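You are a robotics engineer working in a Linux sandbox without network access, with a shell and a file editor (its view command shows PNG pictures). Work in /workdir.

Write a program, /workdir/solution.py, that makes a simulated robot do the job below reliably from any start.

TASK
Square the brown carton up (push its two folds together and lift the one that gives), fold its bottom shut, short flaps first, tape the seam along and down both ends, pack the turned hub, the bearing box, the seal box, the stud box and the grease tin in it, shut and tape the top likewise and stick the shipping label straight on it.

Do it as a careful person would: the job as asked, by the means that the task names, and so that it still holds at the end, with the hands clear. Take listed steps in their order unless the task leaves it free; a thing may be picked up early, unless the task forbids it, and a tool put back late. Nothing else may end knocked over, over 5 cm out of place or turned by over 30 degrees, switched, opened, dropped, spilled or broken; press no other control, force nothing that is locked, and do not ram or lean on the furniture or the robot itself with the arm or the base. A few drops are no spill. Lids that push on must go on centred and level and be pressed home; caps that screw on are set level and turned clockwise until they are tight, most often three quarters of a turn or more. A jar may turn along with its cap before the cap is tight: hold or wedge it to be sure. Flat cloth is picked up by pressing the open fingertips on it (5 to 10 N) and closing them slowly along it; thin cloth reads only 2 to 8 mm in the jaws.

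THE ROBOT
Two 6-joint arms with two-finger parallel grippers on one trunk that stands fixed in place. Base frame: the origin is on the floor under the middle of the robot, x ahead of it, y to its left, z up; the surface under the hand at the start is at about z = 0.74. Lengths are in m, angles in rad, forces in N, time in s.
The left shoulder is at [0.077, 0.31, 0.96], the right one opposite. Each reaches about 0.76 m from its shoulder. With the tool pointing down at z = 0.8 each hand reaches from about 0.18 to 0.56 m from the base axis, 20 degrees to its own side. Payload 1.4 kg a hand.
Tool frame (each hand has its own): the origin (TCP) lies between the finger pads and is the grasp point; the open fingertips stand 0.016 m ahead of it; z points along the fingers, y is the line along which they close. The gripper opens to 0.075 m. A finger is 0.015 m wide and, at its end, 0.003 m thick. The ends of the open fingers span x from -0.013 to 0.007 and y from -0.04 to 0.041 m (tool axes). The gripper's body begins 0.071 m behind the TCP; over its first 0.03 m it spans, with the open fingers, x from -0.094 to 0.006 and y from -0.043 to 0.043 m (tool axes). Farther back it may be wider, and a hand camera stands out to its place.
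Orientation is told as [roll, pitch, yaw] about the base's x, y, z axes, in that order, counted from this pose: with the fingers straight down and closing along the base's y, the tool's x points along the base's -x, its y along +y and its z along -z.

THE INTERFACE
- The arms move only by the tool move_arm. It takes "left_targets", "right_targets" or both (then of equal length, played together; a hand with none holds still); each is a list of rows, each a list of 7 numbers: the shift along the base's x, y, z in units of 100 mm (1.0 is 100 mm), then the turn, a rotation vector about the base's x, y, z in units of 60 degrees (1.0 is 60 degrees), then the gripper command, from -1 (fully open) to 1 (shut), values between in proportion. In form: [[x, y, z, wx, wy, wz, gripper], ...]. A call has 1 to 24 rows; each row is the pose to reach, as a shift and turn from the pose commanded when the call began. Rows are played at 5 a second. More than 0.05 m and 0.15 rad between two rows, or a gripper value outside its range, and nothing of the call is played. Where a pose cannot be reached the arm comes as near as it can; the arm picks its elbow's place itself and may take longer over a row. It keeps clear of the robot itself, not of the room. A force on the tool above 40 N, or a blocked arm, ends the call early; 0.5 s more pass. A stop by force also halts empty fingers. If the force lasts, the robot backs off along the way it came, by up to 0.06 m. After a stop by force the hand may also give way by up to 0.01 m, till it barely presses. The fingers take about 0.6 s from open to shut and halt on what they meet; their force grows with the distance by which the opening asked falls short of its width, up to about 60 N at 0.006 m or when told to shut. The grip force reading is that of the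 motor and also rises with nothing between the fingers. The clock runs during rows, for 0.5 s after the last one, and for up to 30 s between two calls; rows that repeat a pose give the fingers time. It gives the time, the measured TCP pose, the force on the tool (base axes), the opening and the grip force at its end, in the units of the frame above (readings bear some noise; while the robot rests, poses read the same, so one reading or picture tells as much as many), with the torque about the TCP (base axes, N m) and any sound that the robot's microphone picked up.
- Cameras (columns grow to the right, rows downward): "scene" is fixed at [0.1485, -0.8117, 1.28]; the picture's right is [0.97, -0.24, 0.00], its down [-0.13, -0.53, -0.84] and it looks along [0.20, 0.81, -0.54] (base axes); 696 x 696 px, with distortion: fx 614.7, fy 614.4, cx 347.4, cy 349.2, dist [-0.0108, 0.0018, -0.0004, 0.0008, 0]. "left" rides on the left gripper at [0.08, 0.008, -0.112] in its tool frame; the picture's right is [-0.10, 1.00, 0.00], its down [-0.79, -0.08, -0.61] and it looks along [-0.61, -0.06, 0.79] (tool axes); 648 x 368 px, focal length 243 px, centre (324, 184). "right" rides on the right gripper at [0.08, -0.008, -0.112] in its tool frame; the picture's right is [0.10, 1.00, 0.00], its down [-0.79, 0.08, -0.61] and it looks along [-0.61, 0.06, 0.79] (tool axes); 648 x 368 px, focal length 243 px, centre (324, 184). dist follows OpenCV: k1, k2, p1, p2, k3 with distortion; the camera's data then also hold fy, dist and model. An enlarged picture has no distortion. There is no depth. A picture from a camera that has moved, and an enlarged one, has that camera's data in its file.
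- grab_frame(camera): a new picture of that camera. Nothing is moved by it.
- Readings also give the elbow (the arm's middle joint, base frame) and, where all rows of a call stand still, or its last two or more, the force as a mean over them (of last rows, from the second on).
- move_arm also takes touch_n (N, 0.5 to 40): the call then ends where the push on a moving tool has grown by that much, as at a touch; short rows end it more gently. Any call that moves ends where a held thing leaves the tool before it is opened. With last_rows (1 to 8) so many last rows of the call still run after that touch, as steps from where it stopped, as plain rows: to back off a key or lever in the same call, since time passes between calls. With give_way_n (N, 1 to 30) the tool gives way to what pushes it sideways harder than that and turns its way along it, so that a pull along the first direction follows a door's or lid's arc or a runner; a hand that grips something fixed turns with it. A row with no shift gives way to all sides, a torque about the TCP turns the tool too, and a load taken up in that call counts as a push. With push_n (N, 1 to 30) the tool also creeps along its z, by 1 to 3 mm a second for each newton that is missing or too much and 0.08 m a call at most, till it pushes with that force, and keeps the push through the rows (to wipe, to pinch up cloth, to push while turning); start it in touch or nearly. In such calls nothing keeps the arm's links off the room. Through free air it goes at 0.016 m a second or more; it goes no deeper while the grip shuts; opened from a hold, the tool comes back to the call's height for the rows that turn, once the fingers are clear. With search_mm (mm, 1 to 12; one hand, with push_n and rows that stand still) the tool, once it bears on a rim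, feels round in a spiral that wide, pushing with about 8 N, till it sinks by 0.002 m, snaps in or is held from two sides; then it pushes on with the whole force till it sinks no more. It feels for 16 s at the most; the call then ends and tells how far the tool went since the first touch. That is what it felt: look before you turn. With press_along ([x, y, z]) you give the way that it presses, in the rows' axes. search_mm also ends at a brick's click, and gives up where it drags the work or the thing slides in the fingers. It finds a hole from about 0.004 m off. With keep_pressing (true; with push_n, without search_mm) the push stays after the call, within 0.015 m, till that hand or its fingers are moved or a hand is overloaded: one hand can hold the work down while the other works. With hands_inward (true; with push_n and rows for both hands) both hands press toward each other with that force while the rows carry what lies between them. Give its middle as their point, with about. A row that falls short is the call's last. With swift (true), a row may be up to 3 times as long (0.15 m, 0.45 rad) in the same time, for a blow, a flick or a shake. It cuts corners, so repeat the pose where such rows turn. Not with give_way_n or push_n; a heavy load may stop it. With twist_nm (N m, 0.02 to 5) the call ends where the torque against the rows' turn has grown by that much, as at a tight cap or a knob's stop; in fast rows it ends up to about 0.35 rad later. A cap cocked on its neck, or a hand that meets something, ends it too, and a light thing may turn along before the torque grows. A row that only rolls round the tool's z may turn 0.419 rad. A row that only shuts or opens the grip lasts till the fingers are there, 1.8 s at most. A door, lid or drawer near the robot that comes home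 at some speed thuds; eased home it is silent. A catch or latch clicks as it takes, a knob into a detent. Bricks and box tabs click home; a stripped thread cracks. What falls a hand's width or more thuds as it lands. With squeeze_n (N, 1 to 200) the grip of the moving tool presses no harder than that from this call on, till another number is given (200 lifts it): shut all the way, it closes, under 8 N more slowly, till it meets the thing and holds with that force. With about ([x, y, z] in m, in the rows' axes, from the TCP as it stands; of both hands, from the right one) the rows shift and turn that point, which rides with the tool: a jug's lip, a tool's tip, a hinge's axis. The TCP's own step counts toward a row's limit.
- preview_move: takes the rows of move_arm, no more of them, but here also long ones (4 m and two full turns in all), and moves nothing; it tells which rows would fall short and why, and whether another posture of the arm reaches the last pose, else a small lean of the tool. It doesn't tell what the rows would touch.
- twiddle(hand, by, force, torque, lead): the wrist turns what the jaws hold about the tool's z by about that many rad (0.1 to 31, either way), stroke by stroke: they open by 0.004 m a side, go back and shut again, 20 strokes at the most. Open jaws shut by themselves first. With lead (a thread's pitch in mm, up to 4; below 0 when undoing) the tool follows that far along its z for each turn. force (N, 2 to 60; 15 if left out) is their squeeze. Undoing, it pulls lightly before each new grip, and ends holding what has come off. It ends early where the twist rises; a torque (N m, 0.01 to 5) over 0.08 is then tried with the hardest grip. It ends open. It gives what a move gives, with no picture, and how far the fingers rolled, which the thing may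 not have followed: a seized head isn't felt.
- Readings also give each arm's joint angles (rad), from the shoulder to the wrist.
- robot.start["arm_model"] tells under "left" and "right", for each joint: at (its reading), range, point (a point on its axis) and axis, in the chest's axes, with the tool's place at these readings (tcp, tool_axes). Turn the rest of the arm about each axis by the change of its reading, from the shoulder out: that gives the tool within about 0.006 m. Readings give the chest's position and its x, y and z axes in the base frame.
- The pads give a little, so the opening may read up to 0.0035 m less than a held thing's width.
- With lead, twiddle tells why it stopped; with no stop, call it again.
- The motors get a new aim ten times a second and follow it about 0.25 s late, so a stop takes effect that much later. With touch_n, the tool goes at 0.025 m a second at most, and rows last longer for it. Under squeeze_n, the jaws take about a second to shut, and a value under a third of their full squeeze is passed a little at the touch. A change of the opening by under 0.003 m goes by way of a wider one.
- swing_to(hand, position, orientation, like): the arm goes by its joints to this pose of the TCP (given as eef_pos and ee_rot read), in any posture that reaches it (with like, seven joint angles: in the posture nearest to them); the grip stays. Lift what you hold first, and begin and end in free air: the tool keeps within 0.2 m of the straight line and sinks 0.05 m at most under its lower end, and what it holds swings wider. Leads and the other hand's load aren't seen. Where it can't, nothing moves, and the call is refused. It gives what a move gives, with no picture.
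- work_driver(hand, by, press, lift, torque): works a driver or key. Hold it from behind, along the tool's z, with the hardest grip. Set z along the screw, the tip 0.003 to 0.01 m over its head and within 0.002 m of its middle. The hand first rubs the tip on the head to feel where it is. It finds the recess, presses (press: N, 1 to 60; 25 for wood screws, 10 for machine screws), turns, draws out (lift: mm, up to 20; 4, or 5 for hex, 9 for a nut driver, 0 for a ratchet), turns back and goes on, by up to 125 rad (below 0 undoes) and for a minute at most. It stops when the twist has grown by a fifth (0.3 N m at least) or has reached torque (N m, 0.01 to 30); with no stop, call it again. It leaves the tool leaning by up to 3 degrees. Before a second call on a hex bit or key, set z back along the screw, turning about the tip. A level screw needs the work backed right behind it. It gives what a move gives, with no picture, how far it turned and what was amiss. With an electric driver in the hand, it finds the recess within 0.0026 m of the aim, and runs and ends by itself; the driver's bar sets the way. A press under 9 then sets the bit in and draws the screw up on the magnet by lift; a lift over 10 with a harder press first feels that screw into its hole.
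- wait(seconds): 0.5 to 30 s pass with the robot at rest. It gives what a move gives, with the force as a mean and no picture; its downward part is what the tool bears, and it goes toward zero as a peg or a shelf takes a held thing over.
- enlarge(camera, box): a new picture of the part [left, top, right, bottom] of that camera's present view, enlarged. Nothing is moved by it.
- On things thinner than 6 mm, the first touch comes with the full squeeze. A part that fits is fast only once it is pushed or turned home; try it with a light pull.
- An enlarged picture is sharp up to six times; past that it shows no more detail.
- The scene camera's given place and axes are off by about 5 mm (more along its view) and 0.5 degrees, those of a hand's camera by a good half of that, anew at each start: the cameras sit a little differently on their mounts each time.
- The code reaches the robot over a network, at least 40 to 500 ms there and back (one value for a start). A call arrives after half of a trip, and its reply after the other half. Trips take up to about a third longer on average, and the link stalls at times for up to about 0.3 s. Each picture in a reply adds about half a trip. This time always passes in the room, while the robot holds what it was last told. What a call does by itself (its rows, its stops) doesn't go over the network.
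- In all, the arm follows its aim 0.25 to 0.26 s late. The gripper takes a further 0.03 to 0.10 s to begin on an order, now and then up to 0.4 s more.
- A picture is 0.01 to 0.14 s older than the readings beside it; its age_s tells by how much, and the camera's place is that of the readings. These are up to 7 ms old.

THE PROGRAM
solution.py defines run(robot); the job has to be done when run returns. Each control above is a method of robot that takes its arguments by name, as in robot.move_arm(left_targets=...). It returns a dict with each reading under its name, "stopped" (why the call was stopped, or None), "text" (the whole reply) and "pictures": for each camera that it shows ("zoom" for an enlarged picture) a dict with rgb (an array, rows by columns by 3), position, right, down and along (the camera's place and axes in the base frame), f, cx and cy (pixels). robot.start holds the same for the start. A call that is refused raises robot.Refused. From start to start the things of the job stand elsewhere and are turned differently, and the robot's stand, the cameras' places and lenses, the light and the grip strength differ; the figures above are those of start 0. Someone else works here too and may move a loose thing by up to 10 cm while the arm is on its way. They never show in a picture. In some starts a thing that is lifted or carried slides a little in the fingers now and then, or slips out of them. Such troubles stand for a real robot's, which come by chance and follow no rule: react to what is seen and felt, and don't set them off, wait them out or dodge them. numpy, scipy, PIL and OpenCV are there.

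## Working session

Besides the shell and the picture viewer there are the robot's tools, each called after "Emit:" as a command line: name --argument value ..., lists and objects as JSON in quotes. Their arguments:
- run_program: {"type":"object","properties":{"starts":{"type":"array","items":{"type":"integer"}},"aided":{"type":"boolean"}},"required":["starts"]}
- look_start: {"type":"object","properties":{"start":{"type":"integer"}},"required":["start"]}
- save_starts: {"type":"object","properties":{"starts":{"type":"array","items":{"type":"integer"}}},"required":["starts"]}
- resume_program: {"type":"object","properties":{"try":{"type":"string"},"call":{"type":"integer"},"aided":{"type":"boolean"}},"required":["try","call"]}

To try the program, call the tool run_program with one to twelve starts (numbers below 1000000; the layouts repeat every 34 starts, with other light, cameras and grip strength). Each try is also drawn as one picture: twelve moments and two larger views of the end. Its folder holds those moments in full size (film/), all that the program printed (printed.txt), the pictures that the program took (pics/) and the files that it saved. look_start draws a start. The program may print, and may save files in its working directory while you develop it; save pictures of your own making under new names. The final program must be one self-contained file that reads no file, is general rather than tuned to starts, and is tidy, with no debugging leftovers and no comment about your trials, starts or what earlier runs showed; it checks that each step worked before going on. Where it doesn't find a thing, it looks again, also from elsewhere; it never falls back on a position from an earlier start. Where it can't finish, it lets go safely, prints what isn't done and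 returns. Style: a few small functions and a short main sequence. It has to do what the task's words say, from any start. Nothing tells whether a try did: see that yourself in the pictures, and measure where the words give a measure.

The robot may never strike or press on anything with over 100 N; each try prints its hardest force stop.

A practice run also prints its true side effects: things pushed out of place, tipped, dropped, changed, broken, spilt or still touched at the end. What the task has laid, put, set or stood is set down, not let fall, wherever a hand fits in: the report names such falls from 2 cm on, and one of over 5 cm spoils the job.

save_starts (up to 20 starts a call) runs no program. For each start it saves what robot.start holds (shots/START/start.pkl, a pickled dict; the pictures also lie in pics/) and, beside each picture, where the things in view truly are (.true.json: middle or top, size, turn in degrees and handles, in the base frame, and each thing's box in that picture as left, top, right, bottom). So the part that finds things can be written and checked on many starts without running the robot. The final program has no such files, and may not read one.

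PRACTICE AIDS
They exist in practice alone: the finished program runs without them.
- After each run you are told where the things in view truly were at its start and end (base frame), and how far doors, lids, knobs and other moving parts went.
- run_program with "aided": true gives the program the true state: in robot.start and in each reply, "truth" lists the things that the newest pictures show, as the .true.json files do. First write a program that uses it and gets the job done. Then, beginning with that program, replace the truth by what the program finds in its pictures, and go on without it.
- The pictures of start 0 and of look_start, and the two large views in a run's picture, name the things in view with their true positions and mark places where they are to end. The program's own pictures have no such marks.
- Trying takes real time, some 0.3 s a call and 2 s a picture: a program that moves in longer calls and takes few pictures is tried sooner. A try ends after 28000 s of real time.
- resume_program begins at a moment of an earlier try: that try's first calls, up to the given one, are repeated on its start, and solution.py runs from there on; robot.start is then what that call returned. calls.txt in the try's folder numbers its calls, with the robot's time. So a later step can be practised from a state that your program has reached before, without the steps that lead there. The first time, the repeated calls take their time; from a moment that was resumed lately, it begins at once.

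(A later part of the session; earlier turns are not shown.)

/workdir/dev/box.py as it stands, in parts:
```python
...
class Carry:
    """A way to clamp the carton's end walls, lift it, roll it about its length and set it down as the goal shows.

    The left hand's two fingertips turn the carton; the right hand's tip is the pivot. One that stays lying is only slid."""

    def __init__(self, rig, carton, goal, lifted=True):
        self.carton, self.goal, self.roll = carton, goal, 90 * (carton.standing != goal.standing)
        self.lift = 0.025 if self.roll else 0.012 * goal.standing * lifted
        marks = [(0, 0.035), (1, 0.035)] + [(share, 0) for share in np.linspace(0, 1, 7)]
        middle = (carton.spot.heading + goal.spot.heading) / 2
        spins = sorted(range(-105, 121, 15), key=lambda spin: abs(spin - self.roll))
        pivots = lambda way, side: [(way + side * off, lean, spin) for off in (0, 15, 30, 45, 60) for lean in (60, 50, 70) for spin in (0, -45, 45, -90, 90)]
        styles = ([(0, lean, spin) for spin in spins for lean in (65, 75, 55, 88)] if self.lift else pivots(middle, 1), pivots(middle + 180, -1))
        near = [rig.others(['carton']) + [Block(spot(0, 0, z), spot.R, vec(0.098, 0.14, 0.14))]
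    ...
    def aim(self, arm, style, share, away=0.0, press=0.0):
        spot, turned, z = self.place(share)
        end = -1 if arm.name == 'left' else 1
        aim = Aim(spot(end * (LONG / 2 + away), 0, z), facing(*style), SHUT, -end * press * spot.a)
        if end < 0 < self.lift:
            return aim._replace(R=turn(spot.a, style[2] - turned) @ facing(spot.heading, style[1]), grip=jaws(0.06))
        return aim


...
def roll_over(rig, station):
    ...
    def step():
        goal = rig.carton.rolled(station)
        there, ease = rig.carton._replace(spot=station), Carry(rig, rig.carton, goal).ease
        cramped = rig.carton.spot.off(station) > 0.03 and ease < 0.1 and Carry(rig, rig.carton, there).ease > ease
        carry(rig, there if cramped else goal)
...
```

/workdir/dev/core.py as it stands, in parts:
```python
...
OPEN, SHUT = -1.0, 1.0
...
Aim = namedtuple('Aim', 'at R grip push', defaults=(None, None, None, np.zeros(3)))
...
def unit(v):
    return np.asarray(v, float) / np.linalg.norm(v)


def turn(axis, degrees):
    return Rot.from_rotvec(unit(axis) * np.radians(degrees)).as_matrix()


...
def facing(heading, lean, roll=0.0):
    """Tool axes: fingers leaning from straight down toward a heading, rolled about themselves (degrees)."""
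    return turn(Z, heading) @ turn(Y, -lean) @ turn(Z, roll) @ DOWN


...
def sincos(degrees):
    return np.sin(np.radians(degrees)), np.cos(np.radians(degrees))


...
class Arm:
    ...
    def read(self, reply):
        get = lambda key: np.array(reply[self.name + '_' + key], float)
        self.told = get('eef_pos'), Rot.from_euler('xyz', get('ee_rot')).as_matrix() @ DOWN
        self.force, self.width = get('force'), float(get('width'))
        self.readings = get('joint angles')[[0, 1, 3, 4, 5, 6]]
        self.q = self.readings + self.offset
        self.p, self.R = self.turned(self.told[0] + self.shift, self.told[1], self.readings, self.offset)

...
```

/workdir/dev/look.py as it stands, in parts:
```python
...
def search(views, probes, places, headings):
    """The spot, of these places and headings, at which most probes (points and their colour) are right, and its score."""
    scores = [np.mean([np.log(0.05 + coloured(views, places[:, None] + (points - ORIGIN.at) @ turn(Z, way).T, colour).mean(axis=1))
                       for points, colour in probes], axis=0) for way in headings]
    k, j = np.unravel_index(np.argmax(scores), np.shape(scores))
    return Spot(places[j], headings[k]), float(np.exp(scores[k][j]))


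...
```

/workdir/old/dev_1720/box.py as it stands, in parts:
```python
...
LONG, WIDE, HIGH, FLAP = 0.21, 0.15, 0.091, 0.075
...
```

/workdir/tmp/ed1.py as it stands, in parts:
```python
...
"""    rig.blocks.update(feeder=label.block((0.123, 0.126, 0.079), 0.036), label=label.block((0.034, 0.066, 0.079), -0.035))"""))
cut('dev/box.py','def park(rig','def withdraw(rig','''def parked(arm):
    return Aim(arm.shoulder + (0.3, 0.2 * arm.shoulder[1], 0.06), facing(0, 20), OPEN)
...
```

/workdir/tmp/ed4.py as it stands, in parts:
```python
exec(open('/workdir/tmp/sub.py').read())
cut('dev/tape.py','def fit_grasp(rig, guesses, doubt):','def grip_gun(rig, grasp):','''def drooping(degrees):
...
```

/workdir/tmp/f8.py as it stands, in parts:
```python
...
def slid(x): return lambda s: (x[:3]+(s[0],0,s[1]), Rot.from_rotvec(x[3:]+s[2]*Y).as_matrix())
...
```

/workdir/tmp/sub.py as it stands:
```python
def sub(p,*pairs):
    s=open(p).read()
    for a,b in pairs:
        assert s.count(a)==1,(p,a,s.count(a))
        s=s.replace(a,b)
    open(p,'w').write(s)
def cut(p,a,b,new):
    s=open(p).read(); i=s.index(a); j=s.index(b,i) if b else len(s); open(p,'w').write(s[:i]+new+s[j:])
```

```bash
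cd /workdir && cat > tmp/f25.py <<'E'
import glob,re,sys
for d in sorted(glob.glob('runs/06[0-9]_*')+glob.glob('runs/07*_*')):
    try: L=open(d+'/trace.txt').read().split('\n')
    except: continue
    step='';out=[];w=None;sty=None
    for i,l in enumerate(L):
        if l.startswith('====='): step=l.split()[1]
        if step not in('stand','short','long'): continue
        if l.startswith('##'):
            m=re.search(r' w(\d+)',l); w=m.group(1)
        if l.startswith('carry ['):
            sty=eval(l[6:l.index(']')+1]); e=l.split()[-1]
        if l.startswith('shot') and ' down' in l and sty:
            m=re.search(r'lw=(\d+)',l)
            out.append('%s:%s>%s L%d/%d/%d R%d/%d e%s'%(step[:2],w,m and m.group(1),*sty[0],*sty[1][1:],e))
    if out: print(d[5:8],d[14:],' | '.join(out[:3]))
E
python3 tmp/f25.py
```

```text
060 68 st:76>91 L0/55/60 R60/-45 e0.15 | lo:90>90 L0/65/0 R60/-45 e0.15
060 75 st:75>89 L0/55/60 R60/-45 e0.15 | lo:88>87 L0/65/0 R60/-45 e0.09
060 85 st:75>87 L0/55/90 R60/-45 e0.04 | lo:87>87 L0/65/0 R60/-45 e0.09 | lo:86>87 L0/65/0 R70/-45 e0.05
060 93 st:81>89 L0/65/60 R60/-45 e0.15 | lo:88>87 L0/65/0 R60/-45 e0.09
062 102 st:75>87 L0/55/60 R60/-45 e0.15 | lo:86>88 L0/65/0 R60/-45 e0.15
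062 104 st:73>79 L0/55/45 R60/-45 e-0.15 | sh:78>61 L0/65/0 R60/-45 e0.15 | sh:65>88 L0/65/0 R70/-45 e-0.09
062 108 st:53>93 L0/55/60 R60/0 e0.15 | lo:88>87 L0/65/0 R70/-45 e0.05
062 119 st:76>62 L0/88/120 R60/0 e-0.09 | st:81>95 L0/55/60 R60/0 e0.15 | lo:89>87 L0/65/0 R70/-45 e0.05
063 139 st:79>80 L0/88/105 R60/-45 e-0.01 | sh:82>88 L0/65/0 R60/-45 e0.15 | lo:87>87 L0/65/0 R60/-45 e0.08
063 144 st:89>82 L0/55/75 R70/-45 e-0.18 | sh:84>88 L0/65/0 R60/-45 e0.15 | lo:88>87 L0/65/0 R70/-45 e0.08
063 157 st:73>92 L0/65/60 R60/-45 e0.15 | lo:90>87 L0/65/0 R60/-45 e0.06
064 171 st:77>64 L-80/60/45 R50/-90 e0.15 | st:67>75 L0/65/45 R60/0 e0.15 | sh:75>86 L0/65/0 R60/-45 e0.15
064 175 st:73>65 L0/55/60 R50/-45 e0.14 | sh:63>68 L0/65/0 R70/-45 e0.15 | sh:66>81 L0/65/0 R70/0 e-0.01
064 179 st:83>82 L-70/50/45 R60/-45 e0.12 | st:82>89 L0/55/60 R60/-45 e0.15 | sh:83>88 L0/65/0 R60/-45 e0.15
064 181 st:85>82 L-84/60/45 R60/-45 e0.15 | st:84>119 L0/55/45 R60/0 e0.15 | sh:98>89 L0/65/0 R60/-45 e0.15
064 183 st:94>90 L0/55/60 R60/-45 e0.15 | lo:88>87 L0/65/0 R70/-45 e0.10
064 185 st:81>89 L0/65/60 R60/-45 e0.15 | lo:88>89 L0/65/0 R50/-45 e0.11
064 188 st:78>53 L-68/70/0 R60/-45 e0.06 | st:75>49 L0/55/60 R60/-45 e0.15 | st:73>76 L-56/60/0 R60/-45 e0.02
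064 189 st:72>76 L-84/60/45 R50/-45 e0.15 | st:78>48 L0/55/45 R50/-45 e0.15 | sh:64>68 L0/65/0 R70/-45 e0.14
064 190 st:83>130 L-69/70/45 R60/-45 e0.04 | st:90>90 L0/55/60 R60/-45 e0.15 | lo:87>87 L0/65/0 R60/-45 e0.09
064 193 st:70>63 L-69/60/0 R60/-45 e0.15 | st:73>64 L0/65/45 R50/-45 e0.15 | sh:65>68 L0/65/0 R70/-45 e0.07
065 204 st:90>89 L0/55/60 R60/-45 e0.15 | lo:88>88 L0/65/0 R50/-45 e0.14
065 211 st:84>92 L0/55/60 R60/-45 e0.15 | lo:90>87 L0/65/0 R70/-45 e0.06
065 212 st:80>100 L-79/60/45 R60/-45 e0.15 | st:93>90 L0/55/60 R60/0 e0.15 | lo:89>87 L0/65/0 R60/-45 e0.09
065 229 st:88>91 L0/65/60 R60/-45 e0.15 | lo:88>87 L0/65/0 R70/-45 e0.08
067 208 st:85>66 L-78/60/45 R50/-90 e0.15 | st:70>51 L0/65/45 R60/-45 e0.15 | sh:64>70 L0/65/0 R60/-45 e0.12
067 210 st:76>120 L-54/70/45 R60/-45 e-0.08 | st:90>91 L0/55/60 R50/-45 e0.15 | lo:89>87 L0/65/0 R70/-45 e0.08
067 220 st:92>58 L-84/60/45 R60/-45 e0.15 | st:72>54 L0/55/45 R50/-45 e0.15 | st:76>71 L0/55/45 R60/-45 e0.15
067 221 st:80>99 L-78/60/45 R60/-45 e0.15 | st:90>94 L0/65/60 R60/0 e0.15 | lo:89>87 L0/65/0 R70/-45 e0.05
067 230 st:78>56 L-83/60/45 R60/-45 e0.15 | st:73>65 L0/55/45 R50/-45 e0.15 | sh:66>68 L0/65/0 R70/-45 e0.14
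067 231 st:69>56 L-85/60/0 R60/-45 e0.15 | st:74>64 L0/65/45 R50/-45 e0.15 | sh:63>68 L0/65/0 R70/-45 e0.06
067 233 st:82>92 L0/55/60 R60/-45 e0.15 | lo:89>87 L0/65/0 R70/-45 e0.07 | lo:86>88 L0/75/45 R60/0 e-0.17
067 234 st:79>93 L0/65/60 R60/-45 e0.15 | lo:91>87 L0/65/0 R60/-45 e0.06
067 235 st:81>92 L0/65/60 R60/-45 e0.15 | lo:89>87 L0/65/0 R60/-45 e0.07
067 236 st:74>50 L-79/60/45 R60/-45 e0.15 | st:72>68 L0/65/45 R60/-45 e0.15 | sh:67>88 L0/65/0 R70/-45 e-0.14
067 237 st:74>89 L0/65/75 R60/-45 e0.15 | lo:88>87 L0/65/0 R70/-45 e0.08
```

```bash
cd /workdir && cat dev/core.py dev/shapes.py
```

```text
from collections import namedtuple
from contextlib import contextmanager, suppress
from copy import copy

import numpy as np
import cv2
from scipy.ndimage import map_coordinates, uniform_filter1d
from scipy.sparse.csgraph import shortest_path
from scipy.spatial import ConvexHull
from scipy.spatial.transform import Rotation as Rot

TABLE = 0.74
DOWN = np.diag([-1.0, 1.0, -1.0])
X, Y, Z = np.eye(3)
OPEN, SHUT = -1.0, 1.0
FINGERTIP, WRIST, NO_LOAD = 0.016 * Z, 0.0437 * X + 0.1665 * Z, (0.0, np.zeros(3))
Aim = namedtuple('Aim', 'at R grip push', defaults=(None, None, None, np.zeros(3)))
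Block = namedtuple('Block', 'at R half')
GRID = np.mgrid[-1:1:7j, -1:1:5j, -1:1:3j].reshape(3, -1).T
STIFFNESS, MOST_GIVE = np.array([80.0, 80.0, 80.0, 10.0, 10.0, 10.0]), 0.095


def vec(*a):
    return np.array(a, float)


def unit(v):
    return np.asarray(v, float) / np.linalg.norm(v)


def turn(axis, degrees):
    return Rot.from_rotvec(unit(axis) * np.radians(degrees)).as_matrix()


def rotvec(matrix):
    return Rot.from_matrix(matrix).as_rotvec()


def facing(heading, lean, roll=0.0):
    """Tool axes: fingers leaning from straight down toward a heading, rolled about themselves (degrees)."""
    return turn(Z, heading) @ turn(Y, -lean) @ turn(Z, roll) @ DOWN


def heading(v):
    return np.degrees(np.arctan2(v[1], v[0]))


def sincos(degrees):
    return np.sin(np.radians(degrees)), np.cos(np.radians(degrees))


def gap(balls, blocks):
    """The least distance between balls (x, y, z, radius) and blocks; less than zero where they overlap."""
    at, R, half = map(np.array, zip(*blocks))
    beyond = np.abs((balls[:, :3] - at[:, None]) @ R) - half[:, None]
    return float((np.linalg.norm(np.maximum(beyond, 0), axis=2) + np.minimum(beyond.max(axis=2), 0) - balls[:, 3]).min())


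def clearance(blocks, others):
    """The least distance between two sets of blocks."""
    dots = lambda some: np.pad(np.vstack([at + (GRID * half) @ R.T for at, R, half in some]), ((0, 0), (0, 1)))
    return min(gap(dots(blocks), others), gap(dots(others), blocks))


def best_of(choices, ease, enough):
    """The first choice that is easy enough, or else the easiest; and its ease."""
    best, found = -np.inf, None
    for choice in choices:
        least = enough
        for value in ease(choice):
            least = min(least, value)
            if least <= best:
                break
        if least > best:
            best, found = least, choice
        if best >= enough:
            break
    return found, best


class Spot:
    """A place on the table with a heading: u runs along it (a), v to its left (n), z up."""

    def __init__(self, at, degrees):
        self.at, self.heading, self.R = vec(at[0], at[1], TABLE), float(degrees), turn(Z, degrees)
        self.a, self.n = self.R[:, 0], self.R[:, 1]

    def __call__(self, u=0.0, v=0.0, z=0.0):
        return self.at + self.R @ (u, v, z)

    def block(self, size, u=0.0, v=0.0):
        return Block(self(u, v, size[2] / 2), self.R, vec(*size) / 2)

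    def moved(self, u=0.0, v=0.0, degrees=0.0):
        return Spot(self(u, v), self.heading + degrees)

    def off(self, other):
        """How far apart two spots are, counting a turn by what it does 0.1 m from the middle."""
        return np.linalg.norm(self.at - other.at) + 0.1 * np.linalg.norm(self.a - other.a)

    def toward(self, other, share):
        return Spot(self.at + share * (other.at - self.at), self.heading + share * (other.heading - self.heading))


def jaws(width):
    """Gripper command for an opening in metres."""
    return float(np.clip(1 - 2 * width / 0.075, -1, 1))


def hand_balls(width):
    """Balls that fill a hand, in its own axes; the last two are the fingertips."""
    body = [(-0.044, 0, -0.167, 0.038), (-0.044, 0, -0.125, 0.034), (0.08, 0, -0.112, 0.019), (0.035, 0, -0.112, 0.012)]
    body += [(x, y, -0.086, 0.02) for x in (-0.077, -0.044, -0.011) for y in (-0.026, 0.026)]
    fingers = ((-0.06, 0.01, -0.06, 0.015), (-0.012, 0.01, -0.055, 0.016), (-0.03, 0.005, -0.03, 0.011),
               (-0.005, 0.003, -0.02, 0.011), (-0.003, -0.003, 0.009, 0.007))
    return np.array(body + [(x, side * (width / 2 + out), z, r) for x, out, z, r in fingers for side in (1, -1)])


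class Arm:
    """One arm: its readings, the pose last commanded and its kinematics."""

    def __init__(self, name, start):
        self.name = name
        model = start['arm_model'][name]
        real = [0, 1, 3, 4, 5, 6]
        chest, axes = vec(*start['chest position']), np.array(start['chest axes']).T
        self.zero = np.array(model['at'])[real]
        self.limits = np.array(model['range'])[real]
        self.points = np.array(model['point'])[real] @ axes.T + chest
        self.axes = np.array([unit(a) for a in np.array(model['axis'])[real] @ axes.T])
        self.home = (axes @ model['tcp'] + chest,
                     Rot.from_matrix(axes @ np.array(model['tool_axes']).T).as_matrix())
        self.shoulder = vec(*self.points[0, :2], self.points[1, 2])
        self.offset, self.shift = np.zeros(6), np.zeros(3)
        self.read(start)
        self.tip, self.load, self.held, self.trim = FINGERTIP, NO_LOAD, np.zeros((0, 4)), np.zeros(6)
        self.reset(jaws(self.width))

    def read(self, reply):
        get = lambda key: np.array(reply[self.name + '_' + key], float)
        self.told = get('eef_pos'), Rot.from_euler('xyz', get('ee_rot')).as_matrix() @ DOWN
        self.force, self.width = get('force'), float(get('width'))
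        self.readings = get('joint angles')[[0, 1, 3, 4, 5, 6]]
        self.q = self.readings + self.offset
        self.p, self.R = self.turned(self.told[0] + self.shift, self.told[1], self.readings, self.offset)

    def chain(self, q):
        """Tool pose, and each joint's point and axis, at these joint angles."""
        R, t, points, axes = np.eye(3), self.shift, [], []
        for point, axis, angle in zip(self.points, self.axes, q - self.zero):
            points.append(R @ point + t)
            axes.append(R @ axis)
            step = cv2.Rodrigues(axis * angle)[0]
            t = t + R @ (point - step @ point)
            R = R @ step
        return R @ self.home[0] + t, R @ self.home[1], np.array(points), np.array(axes)

    @property
    def ends(self):
        """The true angles at which the joints' readings reach their limits."""
        return self.limits + self.offset[:, None]

    def levers(self, q):
        """How the tool shifts and turns with each joint."""
        p, _, points, axes = self.chain(q)
        return np.cross(axes, p - points).T, axes.T

    def turned(self, p, R, q, by):
        """A pose near the joint angles q, after the joints have turned by so much."""
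        (here, faced), (there, turned) = self.chain(q)[:2], self.chain(q + by)[:2]
        return p + there - here, turned @ faced.T @ R

    def solve(self, p, R):
        """Joint angles for a pose, and how far (rad) the nearest joint stays from its end."""
        x, z = R[:, 0], R[:, 2]
        wrist = p - R @ WRIST - self.shoulder - self.shift
        swing = np.arctan2(wrist[1], wrist[0])
        out = vec(np.cos(swing), np.sin(swing), 0)
        pitch = np.arctan2(-z[2], z @ out)
        far, high = wrist @ out - 0.0738 * np.cos(pitch) - 0.02, wrist[2] + 0.0738 * np.sin(pitch)
        stretch = (far ** 2 + high ** 2 - 0.264 ** 2 - 0.2522 ** 2) / (2 * 0.264 * 0.2522)
        bend = np.arccos(np.clip(stretch, -1, 1))
        upper = np.arctan2(high, far) + np.arctan2(0.2522 * np.sin(bend), 0.264 + 0.2522 * np.cos(bend))
        side = np.sin(pitch) * out + np.cos(pitch) * Z
        mirror = np.sign(self.axes[0, 2])
        q = vec(mirror * swing, np.pi / 2 - upper, bend + 0.2402, pitch + upper - bend - 0.2402,
                np.pi / 2 - mirror * np.arcsin(np.clip(z @ np.cross(Z, out), -1, 1)),
                mirror * np.arctan2(np.cross(x, side) @ z, -side @ x))
        room = min((q - self.ends[:, 0]).min(), (self.ends[:, 1] - q).min(), bend - self.offset[2] - 0.15)
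        return q, float(room if stretch < 1 else 1 - stretch - 0.15)

    def balls(self, q, grip):
        """Balls that fill the arm and what it holds; the last two are the fingertips."""
        p, R, points, _ = self.chain(q)
        wrist = p - R @ WRIST
        links = np.vstack([np.linspace(points[2], points[3], 5), (points[3] + points[4]) / 2, wrist + 0.065 * unit(points[4] - wrist)])
        hand = np.vstack([self.held, hand_balls(0.0375 * (1 - grip))])
        return np.vstack([np.c_[links, [0.04] * 6 + [0.034]], np.c_[p + hand[:, :3] @ R.T, hand[:, 3]]])

    def body(self, q, grip):
        """The same balls, with those of the upper arm before them."""
        points = self.chain(q)[2]
        return np.vstack([np.c_[np.linspace(points[1], points[2], 6)[:5], np.full(5, 0.04)], self.balls(q, grip)])

    def confined(self, q, margin=0.0):
        return np.clip(q, *(self.ends + (margin, -margin)).T)

    def reachable(self, aim):
        """The aim with the tool turned as little as it takes to bring it within reach."""
        R = aim.R
        for _ in range(40):
            p = aim.at - R @ self.tip
            q, room = self.solve(p, R)
            if room >= 0.03:
                break
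            if q[2] - self.offset[2] < 0.43:
                R = turn(np.cross(R[:, 2], aim.at - self.shoulder), 2) @ R
            else:
                R = self.chain(self.confined(q, 0.035))[1]
        return aim._replace(R=R)

    def tool(self, aim):
        """The tool's pose for an aim of the working tip."""
        return aim.at - aim.R @ self.tip, aim.R

    def bias(self, aim, q):
        """How far from the angles q of an aim the joints must be sent, for their offsets and their give under load and push."""
        p, R = self.tool(aim)
        points, axes = self.chain(q)[2:]
        loads = ((self.load[0] * Z, p + R @ self.load[1]), (aim.push, aim.at))
        give = sum(np.cross(axes, at - points) @ force for force, at in loads) / STIFFNESS
        give = give / max(np.linalg.norm(give @ np.cross(axes, p - points)) / MOST_GIVE, 1)
        return self.confined(q + give, 0.015) - self.offset - q

    def command(self, aim):
        """The pose to command for an aim."""
        q = self.confined(self.solve(*self.tool(aim))[0])
        p, R = self.turned(*self.tool(aim), q, self.bias(aim, q))
        return p - self.shift + self.trim[:3], Rot.from_rotvec(self.trim[3:]).as_matrix() @ R

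    def work_with(self, tip, load=NO_LOAD, held=()):
        """From now on aims place this point of the tool; load is a weight and where it hangs, held its balls."""
        self.aim = self.aim._replace(at=self.aim.at + self.aim.R @ (tip - self.tip))
        self.tip, self.load, self.held = tip, load, np.reshape(held, (-1, 4))

    def reset(self, grip):
        self.aim, self.sent = Aim(self.at, self.R, grip), self.told

    @property
    def at(self):
        return self.p + self.R @ self.tip


class Camera:
    """A picture with the place of the camera that took it."""

    def __init__(self, picture):
        self.rgb = np.asarray(picture['rgb'])
        self.at = np.array(picture['position'], float)
        axes = np.array([picture[k] for k in ('right', 'down', 'along')], float).T
        self.R = Rot.from_matrix(axes).as_matrix()
        self.K = np.array([[picture['f'], 0, picture['cx']],
                           [0, picture.get('fy', picture['f']), picture['cy']], [0, 0, 1.0]])
        self.dist = np.array(picture.get('dist', np.zeros(5)), float)

    def project(self, points):
        points = np.asarray(points, float)
        c = (points.reshape(-1, 3) - self.at) @ self.R
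        x, y = (c[:, :2] / np.maximum(c[:, 2:], 1e-4)).T
        k1, k2, p1, p2, k3 = self.dist
        r2 = np.minimum(x * x + y * y, 4.0)
        gain = 1 + r2 * (k1 + r2 * (k2 + r2 * k3))
        u = x * gain + 2 * p1 * x * y + p2 * (r2 + 2 * x * x)
        v = y * gain + p1 * (r2 + 2 * y * y) + 2 * p2 * x * y
        uv = np.c_[u, v] * np.diag(self.K)[:2] + self.K[:2, 2] - 0.5
        return uv.reshape(points.shape[:-1] + (2,))

    def rays(self, pixels):
        pixels = np.asarray(pixels, float).reshape(-1, 1, 2) + 0.5
        flat = cv2.undistortPoints(pixels, self.K, self.dist).reshape(-1, 2)
        return np.c_[flat, np.ones(len(flat))] @ self.R.T

    def on_plane(self, pixels, z):
        rays = self.rays(pixels)
        return self.at + rays * ((z - self.at[2]) / rays[:, 2])[:, None]
GOODS = {'turned hub': (0.052, 0.052, 0.03), 'bearing box': (0.052, 0.052, 0.02), 'seal box': (0.052, 0.052, 0.022),
         'stud box': (0.07, 0.042, 0.028), 'grease tin': (0.05, 0.05, 0.026)}
PAINT = {'stud box': 'yellow', 'seal box': 'green', 'bearing box': 'blue', 'grease tin': 'red', 'turned hub': 'grey'}
ROUND = ('turned hub', 'grease tin')
LONG, WIDE, HIGH, FLAP, BOARD = 0.21, 0.15, 0.092, 0.0755, 0.003
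GUN_HEIGHT, LABEL_HEIGHT, LABEL_BERTH = 0.028, 0.075, 0.039
ORIGIN = Spot((0, 0), 0)


class Carton(namedtuple('Carton', 'spot standing wall flaps')):
    """Where the carton's middle is, whether it stands on an end, and the angles of its walls and flaps.

    The flaps go near, right, far, left: first those on top, or toward the robot while it lies, then the others."""

    def boards(self):
        sine, cosine = sincos(self.wall)
        long, short = LONG * X, WIDE * (cosine * X + sine * Z)
        corners = (0 * X, long, long + short, short) + 0.004 * max(cosine, 0) ** 2 * np.outer((0, 0, 1, 1), Z)
        boards = []
        for k, side in enumerate((long, short, -long, -short)):
            along, length, half = unit(side), np.linalg.norm(side), HIGH / 2 - 0.003 * (k % 2)
            inward = np.cross(along, Y)
            middle = corners[k] + (side - long - short) / 2
            boards.append(Block(middle, np.c_[along, Y, inward], vec(length / 2 + BOARD / 2, half, BOARD / 2)))
            for end, angle in ((-Y, self.flaps[k]), (Y, self.flaps[k + 4])):
                out = sincos(angle)[1] * end + sincos(angle)[0] * inward
                boards.append(Block(middle + half * end + out * FLAP / 2, np.c_[along, out, np.cross(along, out)],
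                                    vec(length / 2 - 0.002, FLAP / 2, BOARD / 2)))
        R, at = self.spot.R @ turn(X, -90 * self.standing), self.spot(0, 0, self.middle)
        return [Block(at + R @ board.at, R @ board.R, board.half) for board in boards]

    def solids(self):
        return [(cuboid(board), 'brown') for board in self.boards()]

    @property
    def middle(self):
        if not self.standing:
            return (WIDE * sincos(self.wall)[0] + BOARD) / 2
        return HIGH / 2 + (BOARD / 2 if self.flaps[4] > 45 else FLAP)

    @property
    def rim(self):
        return self.middle + HIGH / 2

    @property
    def base(self):
        """The spot of the wall on which it lies."""
        return self.spot.moved(-WIDE / 2 * sincos(self.wall)[1])

    def opened(self, wall):
        return self._replace(spot=self.base.moved(WIDE / 2 * sincos(wall)[1]), wall=wall)

    def rolled(self, spot):
        return Carton(spot, not self.standing, 90, np.roll(self.flaps, 4 * self.standing))

    def hull(self):
        corners = (np.vstack([cuboid(board) for board in self.boards()]) - self.spot.at) @ self.spot.R
        low, high = corners.min(axis=0), corners.max(axis=0)
        return Block(self.spot(*(low + high) / 2), self.spot.R, (high - low) / 2)

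    def variants(self):
        """The shapes that it may have taken."""
        if not self.standing:
            return [self.opened(wall) for wall in (2, 15, 45, 75, 110)]
        return [self.bent((1, 3), short).bent((0, 2), long)
                for short, long in ((-35, 0), (0, 0), (50, 0), (88, 0), (90, (0, 50)), (90, 50), (90, 90))]

    def bent(self, which, angle):
        flaps = self.flaps.copy()
        flaps[list(which)] = angle
        return self._replace(flaps=flaps)


def flat_carton(base):
    return Carton(base, False, 90, np.zeros(8)).opened(2.0)


def good_solids(name, spot):
    if name == 'grease tin':
        return [(drum(spot, 0.025, 0.016, 0.026), 'red')]
    if name == 'turned hub':
        return [(drum(spot, 0.0265, 0.005, 0.009), 'thing'), (drum(spot, 0.0185, 0.009, 0.03), 'thing')]
    return [(cuboid(spot.block(GOODS[name])), 'thing')]


def gun_solids(at, R):
    """The tape gun with its middle at a point, its length along R's x and its roll's axis along R's z."""
    parts = [(drum(ORIGIN, 0.054, -0.022, 0.026, 0.037, 0.0085), 'brown'),
             (drum(ORIGIN, 0.036, 0.0262, 0.027, 0.037, 0.0085), 'red'),
             (drum(ORIGIN, 0.012, -0.023, 0.025, 0.1415, -0.0505), 'thing'),
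             (cuboid(Block(ORIGIN(-0.09, -0.017, 0.001), ORIGIN.R, vec(0.063, 0.0095, 0.015))), 'red')]
    return [(at + (points - ORIGIN.at) @ R.T, colour) for points, colour in parts]


def lying_gun(spot):
    return gun_solids(spot(0, 0, GUN_HEIGHT), spot.R)


def label_solids(spot):
    """The label, and the feeder that it juts out of."""
    return [(cuboid(Block(spot(0, 0, LABEL_HEIGHT), spot.R, vec(0.05, 0.032, 0.0003))), 'white'),
            (cuboid(spot.block((0.108, 0.11, 0.073), 0.035)), 'thing')]
```

```bash
cd /workdir && for s in 220 208; do awk '/===== stand/{p=1} p' runs/067_start$s/trace.txt | cut -c1-150 | head -n 34; done; ls runs/067_start220/pics | sed -n '200,216p'
```

```text
===== stand t=273.80 cpu 24 01:15:11
carry [(-84.07845471996876, 60, 45), (80.92154528003124, 60, -45)] 0.15
L t279 at 462,-32,817 e 3,1,1 d 0,-1,-1 F -2,2,1 w0.0 c5/1 
R t282 at 444,-316,819 e 0,-3,3 d 0,0,0 F -1,1,0 w0.2 c10/4 
carton q 0.69
## 190 0.452,-0.174,-93 w92 [-2 -1 -3 -2] err -3,4,-0 lw=91
L t285 at 460,-47,815 e 1,2,-2 d 0,0,0 F -2,0,0 w0.0 c7/2 
R t285 at 444,-299,814 e -1,-1,-2 d 0,0,0 F 2,-1,0 w0.2 c5/4 
L t286 at 461,-48,815 e 1,1,-1 d 0,0,0 F 0,0,0 w0.0 c8/2 
R t286 at 444,-299,814 e 0,-1,-2 d 0,0,0 F 0,0,0 w0.2 c4/5 
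L t287 at 460,-49,815 e 1,0,-1 d 0,0,0 F -3,1,0 w0.0 c9/2 
R t287 at 446,-300,818 e 2,-1,2 d 0,0,0 F 1,-1,0 w0.2 c5/4 
L t288 at 459,-49,814 e 0,0,-2 d 0,0,0 F -2,1,0 w0.0 c10/2 
R t288 at 445,-298,817 e 0,0,1 d 0,0,0 F 3,-2,-1 w0.2 c6/4 
L t291 at 456,-70,818 e -2,-2,1 d 0,0,0 F -2,5,1 w0.0 c25/5 
R t291 at 448,-278,817 e 2,1,0 d 0,-1,0 F 0,-4,1 w0.2 c15/3 
L t296 at 386,-74,818 e 3,-6,1 d -1,-1,0 F 1,3,-1 w0.0 c23/5 
R t296 at 433,-268,817 e -4,4,1 d 1,1,0 F 1,-3,-2 w0.2 c13/3 
shot 197 down lw=58
L t299 at 373,-38,815 e -1,-3,-2 d 0,1,1 F 0,0,1 w0.0 c8/3 
R t299 at 447,-302,821 e 1,3,5 d 0,-1,0 F -1,1,1 w0.2 c10/4 
carton q 0.87
## 202 0.411,-0.169,-75 w72 [-3 -2 -1 -2] err -2,6,-0 lw=71
carry [(0, 55, 45), (89.79642432029101, 50, -45)] 0.15
R t304 at 446,-303,813 e -1,1,0 d 1,0,0 F 0,-1,0 w0.2 c8/4 
L t309 at 378,-31,810 e 2,3,-3 d 1,0,0 F 0,2,2 w60.3 c11/2 
carton q 0.87
## 207 0.410,-0.169,-76 w72 [-2 -3 -1 -2] err -2,5,-1 lw=71
L t312 at 383,-45,813 e 4,3,0 d 0,0,0 F -2,1,2 w60.3 c10/1 
R t312 at 441,-291,811 e 0,0,-2 d 0,0,0 F 1,-1,-1 w0.2 c5/4 
L t314 at 379,-49,813 e 0,-1,0 d 0,0,0 F 0,0,0 w60.3 c9/1 
R t314 at 441,-290,813 e 0,0,0 d 0,0,0 F 3,-2,-1 w0.2 c6/4 
L t316 at 384,-68,815 e 0,0,2 d 0,0,0 F -3,6,2 w60.3 c37/6 
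R t316 at 442,-277,813 e 6,-6,0 d 0,-2,0 F 2,-6,-1 w0.2 c26/3 
===== stand t=343.10 cpu 48 01:17:04
carry [(-78.8492830188995, 60, 45), (71.1507169811005, 50, -90)] 0.15
L t349 at 463,-129,941 e 1,0,-7 d 0,0,0 F 1,-1,0 w0.1 c7/1 
L t351 at 490,-173,816 e 0,3,1 d 0,0,0 F -1,0,1 w0.1 c1/1 
R t353 at 381,-437,819 e -1,-3,4 d 0,0,0 F 0,-1,1 w0.0 c16/3 
carton q 0.72
## 270 0.437,-0.302,-113 w85 [ 1  0 -2 -2] err 4,2,-1 lw=80
L t354 at 485,-184,817 e 0,3,0 d 0,0,0 F -1,1,0 w0.1 c1/1 
R t354 at 386,-417,814 e -2,0,-2 d 1,0,0 F 2,-2,-1 w0.0 c15/2 
L t355 at 487,-187,817 e 1,0,1 d 0,0,0 F 0,2,0 w0.1 c2/2 
R t355 at 388,-418,818 e 0,-1,1 d 0,0,0 F 0,-1,0 w0.0 c16/2 
R t356 at 389,-417,817 e 0,0,1 d 0,0,0 F -1,2,0 w0.0 c15/2 
L t357 at 486,-187,817 e 1,-1,1 d 0,0,0 F 0,2,1 w0.1 c3/2 
L t359 at 484,-201,817 e 7,4,1 d 0,0,1 F 2,7,0 w0.1 c36/5 
R t359 at 398,-405,815 e 2,-7,-1 d -1,-1,0 F -2,-6,0 w0.0 c37/6 
L t363 at 380,-122,813 e 17,6,-4 d 1,-1,3 F 1,7,1 w0.1 c29/5 
R t363 at 415,-342,809 e -2,-10,-7 d -3,0,0 F 0,-8,0 w0.0 c41/8 
shot 278 down lw=66
L t366 at 353,-96,809 e -1,-2,-7 d 1,1,0 F 0,0,-1 w0.1 c4/1 
R t366 at 427,-366,816 e 0,-1,0 d -1,0,0 F -2,2,0 w0.0 c14/2 
carton q 0.72
## 282 0.400,-0.230,-78 w71 [-1 -1 -2 -2] err 5,3,-0 lw=68
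carry [(0, 65, 45), (73.34904974869217, 60, -45)] 0.15
R t370 at 428,-368,814 e -1,-1,2 d 0,0,0 F 0,-1,1 w0.0 c13/2 
L t376 at 372,-91,814 e 1,1,2 d 0,0,0 F -1,2,3 w59.7 c6/1 
carton q 0.80
## 287 0.397,-0.230,-78 w70 [ 0 -3 -2 -1] err 4,0,-0 lw=68
L t377 at 373,-107,813 e 1,1,2 d 0,0,0 F 0,0,1 w59.7 c5/1 
R t377 at 421,-354,809 e -2,-1,-3 d 1,0,0 F 2,-2,-1 w0.0 c14/2 
L t378 at 373,-108,812 e 1,0,0 d 0,0,0 F 0,1,0 w59.7 c5/2 
R t378 at 422,-352,812 e 0,1,0 d 0,0,0 F 2,-3,-1 w0.0 c13/1 
L t380 at 370,-135,815 e -6,-8,3 d -1,0,-2 F -1,2,1 w59.7 c14/2 
R t380 at 420,-328,816 e 2,5,4 d 1,0,0 F 2,-1,0 w0.0 c24/6 
L t386 at 366,-136,903 e 1,-7,5 d -1,-2,0 F 1,1,1 w59.7 c5/1 
283_left.png
284_right.json
284_right.png
290_zoom.json
290_zoom.png
292_zoom.json
292_zoom.png
293_left.json
293_left.png
294_right.json
294_right.png
299_zoom.json
299_zoom.png
300_left.json
300_left.png
301_right.json
301_right.png
```

```bash
cd /workdir && cat tmp/c1.py | head -40; cat tmp/mont.py; for s in 234; do awk '/===== stand/{p=1} p' runs/067_start$s/trace.txt | cut -c1-150 | head -n 18; done
```

```text
exec(open('/workdir/tmp/off.py').read())
def ck(start,name):
    fs=sorted(glob.glob('/workdir/ckpt/%d_*.pkl'%start),key=os.path.getmtime)
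    for f in fs[::-1]:
        n,state,errors,arms,start0=pickle.load(open(f,'rb'))
        if n==name: break
    class Rb: start=start0
    rig=Rig(Rb); rig.eyes.learn(errors,[])
    for n,v in state.items(): setattr(rig,n,thaw(v))
    for a,d in zip(rig.arms,arms): vars(a).update({n:thaw(v) for n,v in d.items()})
    return rig
def thaw(v):
    return {k: thaw(x) for k, x in v.items()} if isinstance(v, dict) else v[1] if v[0] == 'v' else Spot(*v[1:]) if v[0] == 'Spot' else tuple(map(thaw, v[1:])) if v[0] == 'T' else globals()[v[0]](*map(thaw, v[1:]))
import sys, cv2, numpy as np
def mont(files, out, cols, scale=1.0, labels=None):
    ims=[]
    for i,f in enumerate(files):
        im=cv2.imread(f) if isinstance(f,str) else f
        im=cv2.resize(im,None,fx=scale,fy=scale,interpolation=cv2.INTER_AREA if scale<1 else cv2.INTER_CUBIC)
        lab=labels[i] if labels else (f if isinstance(f,str) else str(i))
        cv2.putText(im,str(lab)[-40:],(4,14),cv2.FONT_HERSHEY_SIMPLEX,0.45,(0,255,255),1)
        ims.append(im)
    h=max(i.shape[0] for i in ims); w=max(i.shape[1] for i in ims)
    rows=(len(ims)+cols-1)//cols
    M=np.zeros((rows*h,cols*w,3),np.uint8)
    for k,im in enumerate(ims):
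        r,c=divmod(k,cols); M[r*h:r*h+im.shape[0],c*w:c*w+im.shape[1]]=im
    cv2.imwrite(out,M)
if __name__=='__main__':
    mont(sys.argv[4:],sys.argv[1],int(sys.argv[2]),float(sys.argv[3]))
===== stand t=169.40 cpu 19 01:12:56
carry [(0, 65, 60), (80.61711551609531, 60, -45)] 0.15
L t176 at 465,-10,959 e 2,0,-1 d 0,0,0 F 1,-2,0 w60.1 c5/1 
L t178 at 473,-51,813 e 2,-3,-2 d 0,0,0 F -1,2,3 w60.1 c4/1 
R t181 at 451,-327,820 e -2,0,5 d 0,0,0 F 1,-1,1 w0.0 c6/0 
carton q 0.74
## 134 0.463,-0.189,-93 w79 [ 0 -1 -2 -1] err 0,1,-0 lw=76
L t183 at 473,-68,814 e 3,-4,-1 d 0,-1,0 F -1,1,1 w60.1 c4/1 
R t183 at 451,-313,812 e -5,1,-3 d 0,0,0 F 1,-1,0 w0.0 c2/1 
L t184 at 470,-64,810 e 0,0,-5 d 0,1,0 F 0,-1,-1 w60.1 c7/1 
R t184 at 456,-315,815 e 0,-1,0 d 0,0,0 F 0,0,-1 w0.0 c1/1 
L t185 at 470,-64,814 e -1,0,-1 d 0,0,0 F 0,1,-2 w60.1 c6/1 
L t187 at 469,-79,818 e -1,5,3 d 0,0,1 F 0,5,-1 w60.0 c28/5 
R t187 at 460,-298,817 e 3,-4,2 d 0,-1,0 F 0,-6,0 w0.0 c20/2 
L t193 at 390,-67,899 e -4,3,1 d 1,0,0 F -2,4,0 w60.0 c20/4 
R t193 at 444,-280,901 e 5,-5,2 d 0,-1,0 F 2,-4,-1 w0.0 c22/3 
L t195 at 381,-66,866 e -2,3,5 d 1,0,0 F -1,5,0 w60.0 c17/3 
R t195 at 442,-276,864 e 5,-5,2 d -1,-2,0 F 3,-8,-1 w0.0 c23/4 
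```

```bash
cd /workdir && python3 tmp/mont.py tmp/m1.png 4 0.5 runs/067_start220/pics/{197,205,214}_zoom.png runs/067_start234/pics/142_zoom.png runs/067_start208/pics/278_zoom.png $(ls runs/067_start208/pics/29[0-9]_zoom.png | head -1) runs/067_start231/pics/{292,308}_zoom.png; sed -n '/===== stand/,$p' runs/067_start220/trace.txt | sed -n '34,42p' | cut -c1-150
```

```text
R t316 at 442,-277,813 e 6,-6,0 d 0,-2,0 F 2,-6,-1 w0.2 c26/3 
L t322 at 384,-80,911 e 2,-12,13 d -3,-3,-2 F -2,1,1 w60.3 c5/2 
R t322 at 431,-261,906 e -6,11,8 d 2,2,0 F 0,-2,0 w0.2 c8/4 
L t324 at 380,-78,874 e -3,-10,12 d -2,-1,-2 F -1,2,0 w60.1 c7/4 
R t324 at 434,-261,876 e -3,10,14 d 3,1,-1 F 0,-2,1 w0.2 c14/3 
shot 214 down ftf=6 lw=54
L t327 at 373,-37,856 e -1,-3,-6 d 0,0,0 F 1,-1,-1 w60.4 c8/2 
R t327 at 448,-304,865 e 1,1,3 d 0,0,0 F -1,1,0 w0.2 c9/4 
carton q 0.89
```

View /workdir/tmp/m1.png

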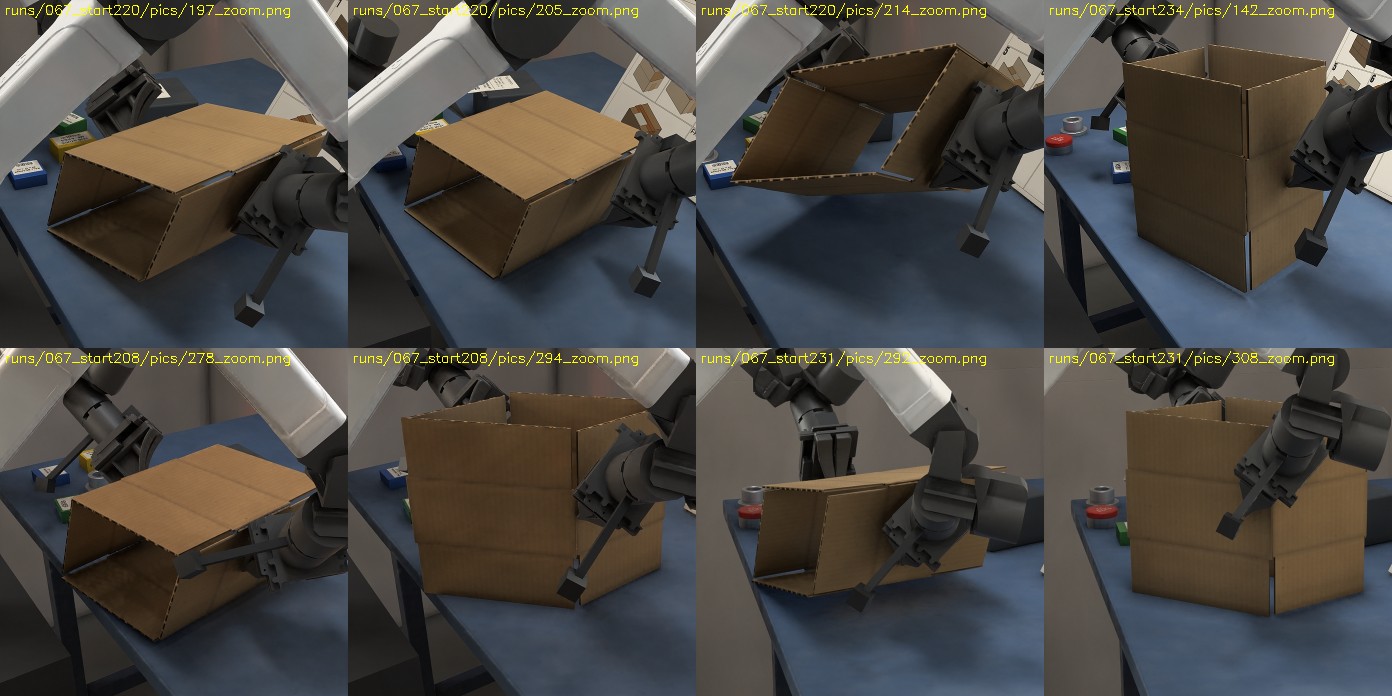

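```bash
cd /workdir && cat > tmp/e.py <<'E'
exec(open('/workdir/tmp/sub.py').read())
sub('dev/box.py',
("""    The left hand's two fingertips turn the carton; the right hand's tip is the pivot. One that stays lying is only slid.\"\"\"
""","""    The left hand's two fingertips turn the carton; the right hand's tip is the pivot. One that stays lying is only slid.
    An open tube is clamped askew, so that the pressure squares it.\"\"\"
"""),
("""        aim = Aim(spot(end * (LONG / 2 + away), 0, z), facing(*style), SHUT, -end * press * spot.a)
""","""        slant, across = sincos(self.carton.wall)[1], turn(spot.a, -turned - 90 * self.carton.standing) @ Z
        askew = (0.008 + 0.03 * slant) * (max(self.carton.flaps) < 45)
        reach = LONG / 2 * spot.a + askew * (across + slant * (share == 0) * spot.a)
        aim = Aim(spot(end * away, 0, z) + end * reach, facing(*style), SHUT, -end * press * unit(reach))
"""),
("> 0.03 and ease < 0.1 and","> 0.03 and ease < 0.05 and"))
E
python3 tmp/e.py; sed -n '/===== short2/,$p' runs/067_start233/trace.txt | grep -E '^(##|=====|note|carry|fold|shot|tape|gun (at|in))|reach|blocked' | cut -c1-210 | head -90
```

```text
===== short2 t=998.50 cpu 58 01:25:56
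fold [((0, 55, 0), 0.06), ((-10, 35, 0), 0.06)]
## 696 0.413,-0.183,-75 w92 [ -2 -45  -3 -46] err 5,-2,-0 lbf=90 ltf=-48 lw=87 rbf=90 rtf=-44
shot 704 max bbf=90 fbf=90 lbf=90 ltf=141 lw=87 rbf=90 rtf=144
## 708 0.412,-0.182,-75 w91 [-1 87 -4 85] err 4,-3,-0 fbf=90 lbf=90 ltf=85 lw=87 rbf=90 rtf=86
===== long2 t=1031.40 cpu 59 01:26:29
carry [(0, 55, 0), (76.39265394751871, 70, -45)] 0.07
## 715 0.414,-0.182,-75 w91 [-2 16  0  0] err 5,-2,-0 bbf=90 fbf=90 lbf=90 ltf=85 lw=87 rbf=90 rtf=86
shot 720 down bbf=90 fbf=90 lbf=90 ltf=85 lw=88 rbf=90 rtf=86
## 724 0.461,-0.189,-44 w92 [-1 37  8  1] err 6,-2,-0 bbf=90 fbf=90 lbf=90 ltf=85 lw=87 rbf=90 rtf=86
fold [((45, 55, -20), 0.06), ((45, 55, -20), 0.06)]
## 729 0.461,-0.188,-45 w92 [-1 37  8  1] err 6,-2,-1 bbf=90 fbf=90 lbf=90 ltf=85 lw=87 rbf=90 rtf=86
note 0 4 r0.047
note 4 6 r0.056
note 36 8 r0.077
note 93 9 r0.105
note 23 4 r0.058
note 49 5 r0.053
note 65 6 r0.045
note 83 7 r0.047
shot 744 folded bbf=90 btf=7 fbf=90 ftf=35 lbf=90 ltf=124 lw=89 rtf=86
## 769 0.453,-0.129,-15 w92 [ 0 38 28  2] err 3,-1,-0 fbf=90 ftf=29 ltf=87 lw=89 rtf=86
carry [(0, 65, -60), (91.32921553129901, 60, 0)] -0.24
L t1152 at 331,-69,860 e 12,24,23 d 0,0,0 F 0,0,1 w59.6 c41/2  left hand out of reach, approached as far as the arm can:row 23 (row 23: the arm would meet the robot's body; short by 0.007 m and 0.0 ra
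L t1152 at 331,-69,860 e 0,0,0 d 0,0,0 F 0,0,1 w59.6 c10/2  left hand out of reach, approached as far as the arm can:row 23 (row 23: the arm would meet the robot's body; short by 0.007 m and 0.0 ra
L t1155 at 337,-79,809 e 19,13,21 d 0,0,0 F 0,0,1 w59.6 c35/2  left hand out of reach, approached as far as the arm can:row 4 (row 4: the arm would meet the robot's body; short by 0.009 m and 0.0 rad)
L t1159 at 331,-65,823 e 13,28,35 d 1,0,0 F 0,1,2 w59.6 c53/1  left hand out of reach, approached as far as the arm can:row 2 (row 2: the arm would meet the robot's body; short by 0.007 m and 0.0 rad)
L t1162 at 333,-76,809 e 15,17,22 d 1,0,0 F 0,1,2 w59.6 c36/2  left hand out of reach, approached as far as the arm can:row 3 (row 3: the arm would meet the robot's body; short by 0.006 m and 0.0 rad)
note move the carton left hand out of reach, approached as far as the arm can
L t1164 at 331,-72,807 e 28,-20,-83 d 0,0,0 F 0,-1,0 w59.6 c79/2  left hand out of reach, approached as far as the arm can:row 2 (row 2: the arm would meet the robot's body; short by 0.011 m and 0.0 rad)
## 787 0.459,-0.139,-15 w93 [ 0 86 27 89] err 4,-4,-1 bbf=90 fbf=90 ftf=29 lbf=90 ltf=87 lw=89 rtf=86
carry [(0, 55, -45), (91.44861164308435, 60, 0)] -0.24
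L t1173 at 331,-72,807 e 7,30,20 d -12,0,8 F 0,0,0 w59.6 c41/16  left hand out of reach, approached as far as the arm can:row 1 (row 1: the arm would meet the robot's body; short by 0.011 m and 0.087 ra
## 795 0.461,-0.137,-15 w92 [ 1 86 27 89] err 3,-2,0 bbf=90 fbf=90 ftf=29 lbf=90 ltf=87 lw=89 rbf=90 rtf=86
shot 802 down bbf=90 fbf=90 ftf=29 lbf=90 ltf=87 lw=89 rbf=90 rtf=86
## 806 0.463,-0.181,-42 w91 [-2 86 26 89] err 4,-1,-1 bbf=90 fbf=90 ftf=29 lbf=90 ltf=87 lw=89 rbf=90 rtf=86
fold [((45, 55, 0), 0.06), ((45, 55, -20), 0.06)]
## 813 0.462,-0.181,-42 w91 [-1 86 27 89] err 4,-1,-1 bbf=90 fbf=90 ftf=29 lbf=90 ltf=87 lw=89 rbf=90 rtf=86
note 45 4 r0.049
note 54 5 r0.050
note 80 7 r0.067
note 24 4 r0.058
note 46 5 r0.062
note 63 6 r0.063
note 72 7 r0.060
note 79 9 r0.058
note 83 11 r0.055
shot 830 folded bbf=90 btf=86 ftf=90 ltf=90 lw=89 rtf=90
## 834 0.463,-0.180,-42 w90 [46 90 51 90] err 4,-2,0 bbf=90 btf=49 ftf=53 ltf=88 lw=89 rtf=88
===== tape2 t=1239.80 cpu 79 01:29:37
gun in hand 0.430 T-0.1
## 858 0.463,-0.180,-42 w90 [47 89 52 89] err 4,-1,0 bbf=90 btf=49 ftf=53 ltf=88 lw=89 rbf=90 rtf=88
## 865 0.464,-0.178,-43 w90 [88 90 92 90] err 5,-1,-1 bbf=90 btf=90 ftf=90 ltf=90 lw=89 rbf=90 rtf=90
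gun in hand 0.444 T0.2
gun at q0.42 [6.273 4.838 6.848] [ 0.    -0.039  0.063] err [-2.  6. -3.]
shot 883 half bbf=90 btf=90 ftf=90 ltf=90 lw=89 rtf=90
shot 897 steady bbf=90 btf=90 ftf=90 ltf=90 lw=89 rtf=90
shot 907 finish bbf=90 btf=90 ftf=90 ltf=90 lw=89 rtf=90
## 917 0.463,-0.180,-42 w90 [55 90 64 90] err 4,-2,-0 bbf=90 btf=90 ftf=90 ltf=90 lw=89 rtf=90
gun in hand 0.451 T0.3
gun in hand 0.418 T0.4
## 945 0.464,-0.179,-42 w90 [80 90 86 90] err 4,-1,-0 bbf=90 btf=90 ftf=90 ltf=90 lw=89 rtf=90
## 954 0.470,-0.180,-44 w90 [80 90 63 90] err 4,-1,-1 bbf=90 btf=90 ftf=90 ltf=90 lw=89 rtf=90
gun in hand 0.446 T0.1
gun at q0.39 [6.802 4.61  5.924] [ 0.014 -0.448  0.09 ] err [-1.  5. -5.]
shot 971 half bbf=90 btf=90 ftf=90 ltf=90 lw=89 rtf=90
shot 983 steady bbf=90 btf=90 ftf=90 ltf=90 lw=89 rtf=90
shot 992 finish bbf=90 btf=90 ftf=90 ltf=90 lw=89 rtf=90
## 100 0.470,-0.181,-44 w90 [54 90 63 90] err 5,-3,-1 bbf=90 btf=90 ftf=90 ltf=90 lw=89 rtf=90
gun in hand 0.443 T0.2
gun in hand 0.428 T0.3
## 103 0.471,-0.180,-44 w90 [80 90 87 90] err 4,-1,-1 bbf=90 btf=90 ftf=90 ltf=90 lw=89 rtf=90
## 104 0.471,-0.180,-44 w90 [80 90 63 90] err 5,-1,0 bbf=90 btf=90 ftf=90 ltf=90 lw=89 rtf=90
gun in hand 0.449 T0.2
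gun at q0.43 [ 2.94   4.574 10.613] [-0.033 -1.081  0.152] err [-5.  6.  2.]
shot 106 half bbf=90 btf=90 ftf=90 ltf=90 lw=89 rtf=90
L t1595 at 456,-142,843 e -2,1,7 d 2,2,0 F 0,2,11 w0.2 c108/14  left hand out of reach, approached as far as the arm can:row 8 (row 8: the arm would meet the other arm; short by 0.004 m and 0.017 rad)
note tape the seam left hand out of reach, approached as far as the arm can
## 107 0.472,-0.180,-44 w90 [81 90 82 90] err 4,-2,0 bbf=90 btf=90 ftf=90 ltf=90 lw=89 rtf=90
gun in hand 0.439 T0.6
gun in hand 0.427 T-0.2
## 110 0.472,-0.180,-44 w90 [81 90 82 90] err 4,-2,0 bbf=90 btf=90 ftf=90 ltf=90 lw=89 rtf=90
## 111 0.474,-0.183,-44 w91 [80 90 63 90] err 4,-1,0 bbf=90 btf=90 ftf=90 ltf=90 lw=89 rtf=90
gun in hand 0.445 T0.0
gun at q0.44 [7.123 4.265 4.579] [ 0.029 -1.437  0.237] err [-1.  6. -3.]
shot 113 half bbf=90 btf=90 ftf=90 ltf=90 lw=89 rtf=90
shot 114 steady bbf=90 btf=90 ftf=90 ltf=90 lw=89 rtf=90
shot 115 finish bbf=90 btf=90 ftf=90 ltf=90 lw=89 rtf=90
## 116 0.473,-0.184,-44 w90 [55 90 64 90] err 4,-3,0 bbf=90 btf=90 ftf=90 ltf=90 lw=89 rtf=90
gun in hand 0.445 T-0.1
```

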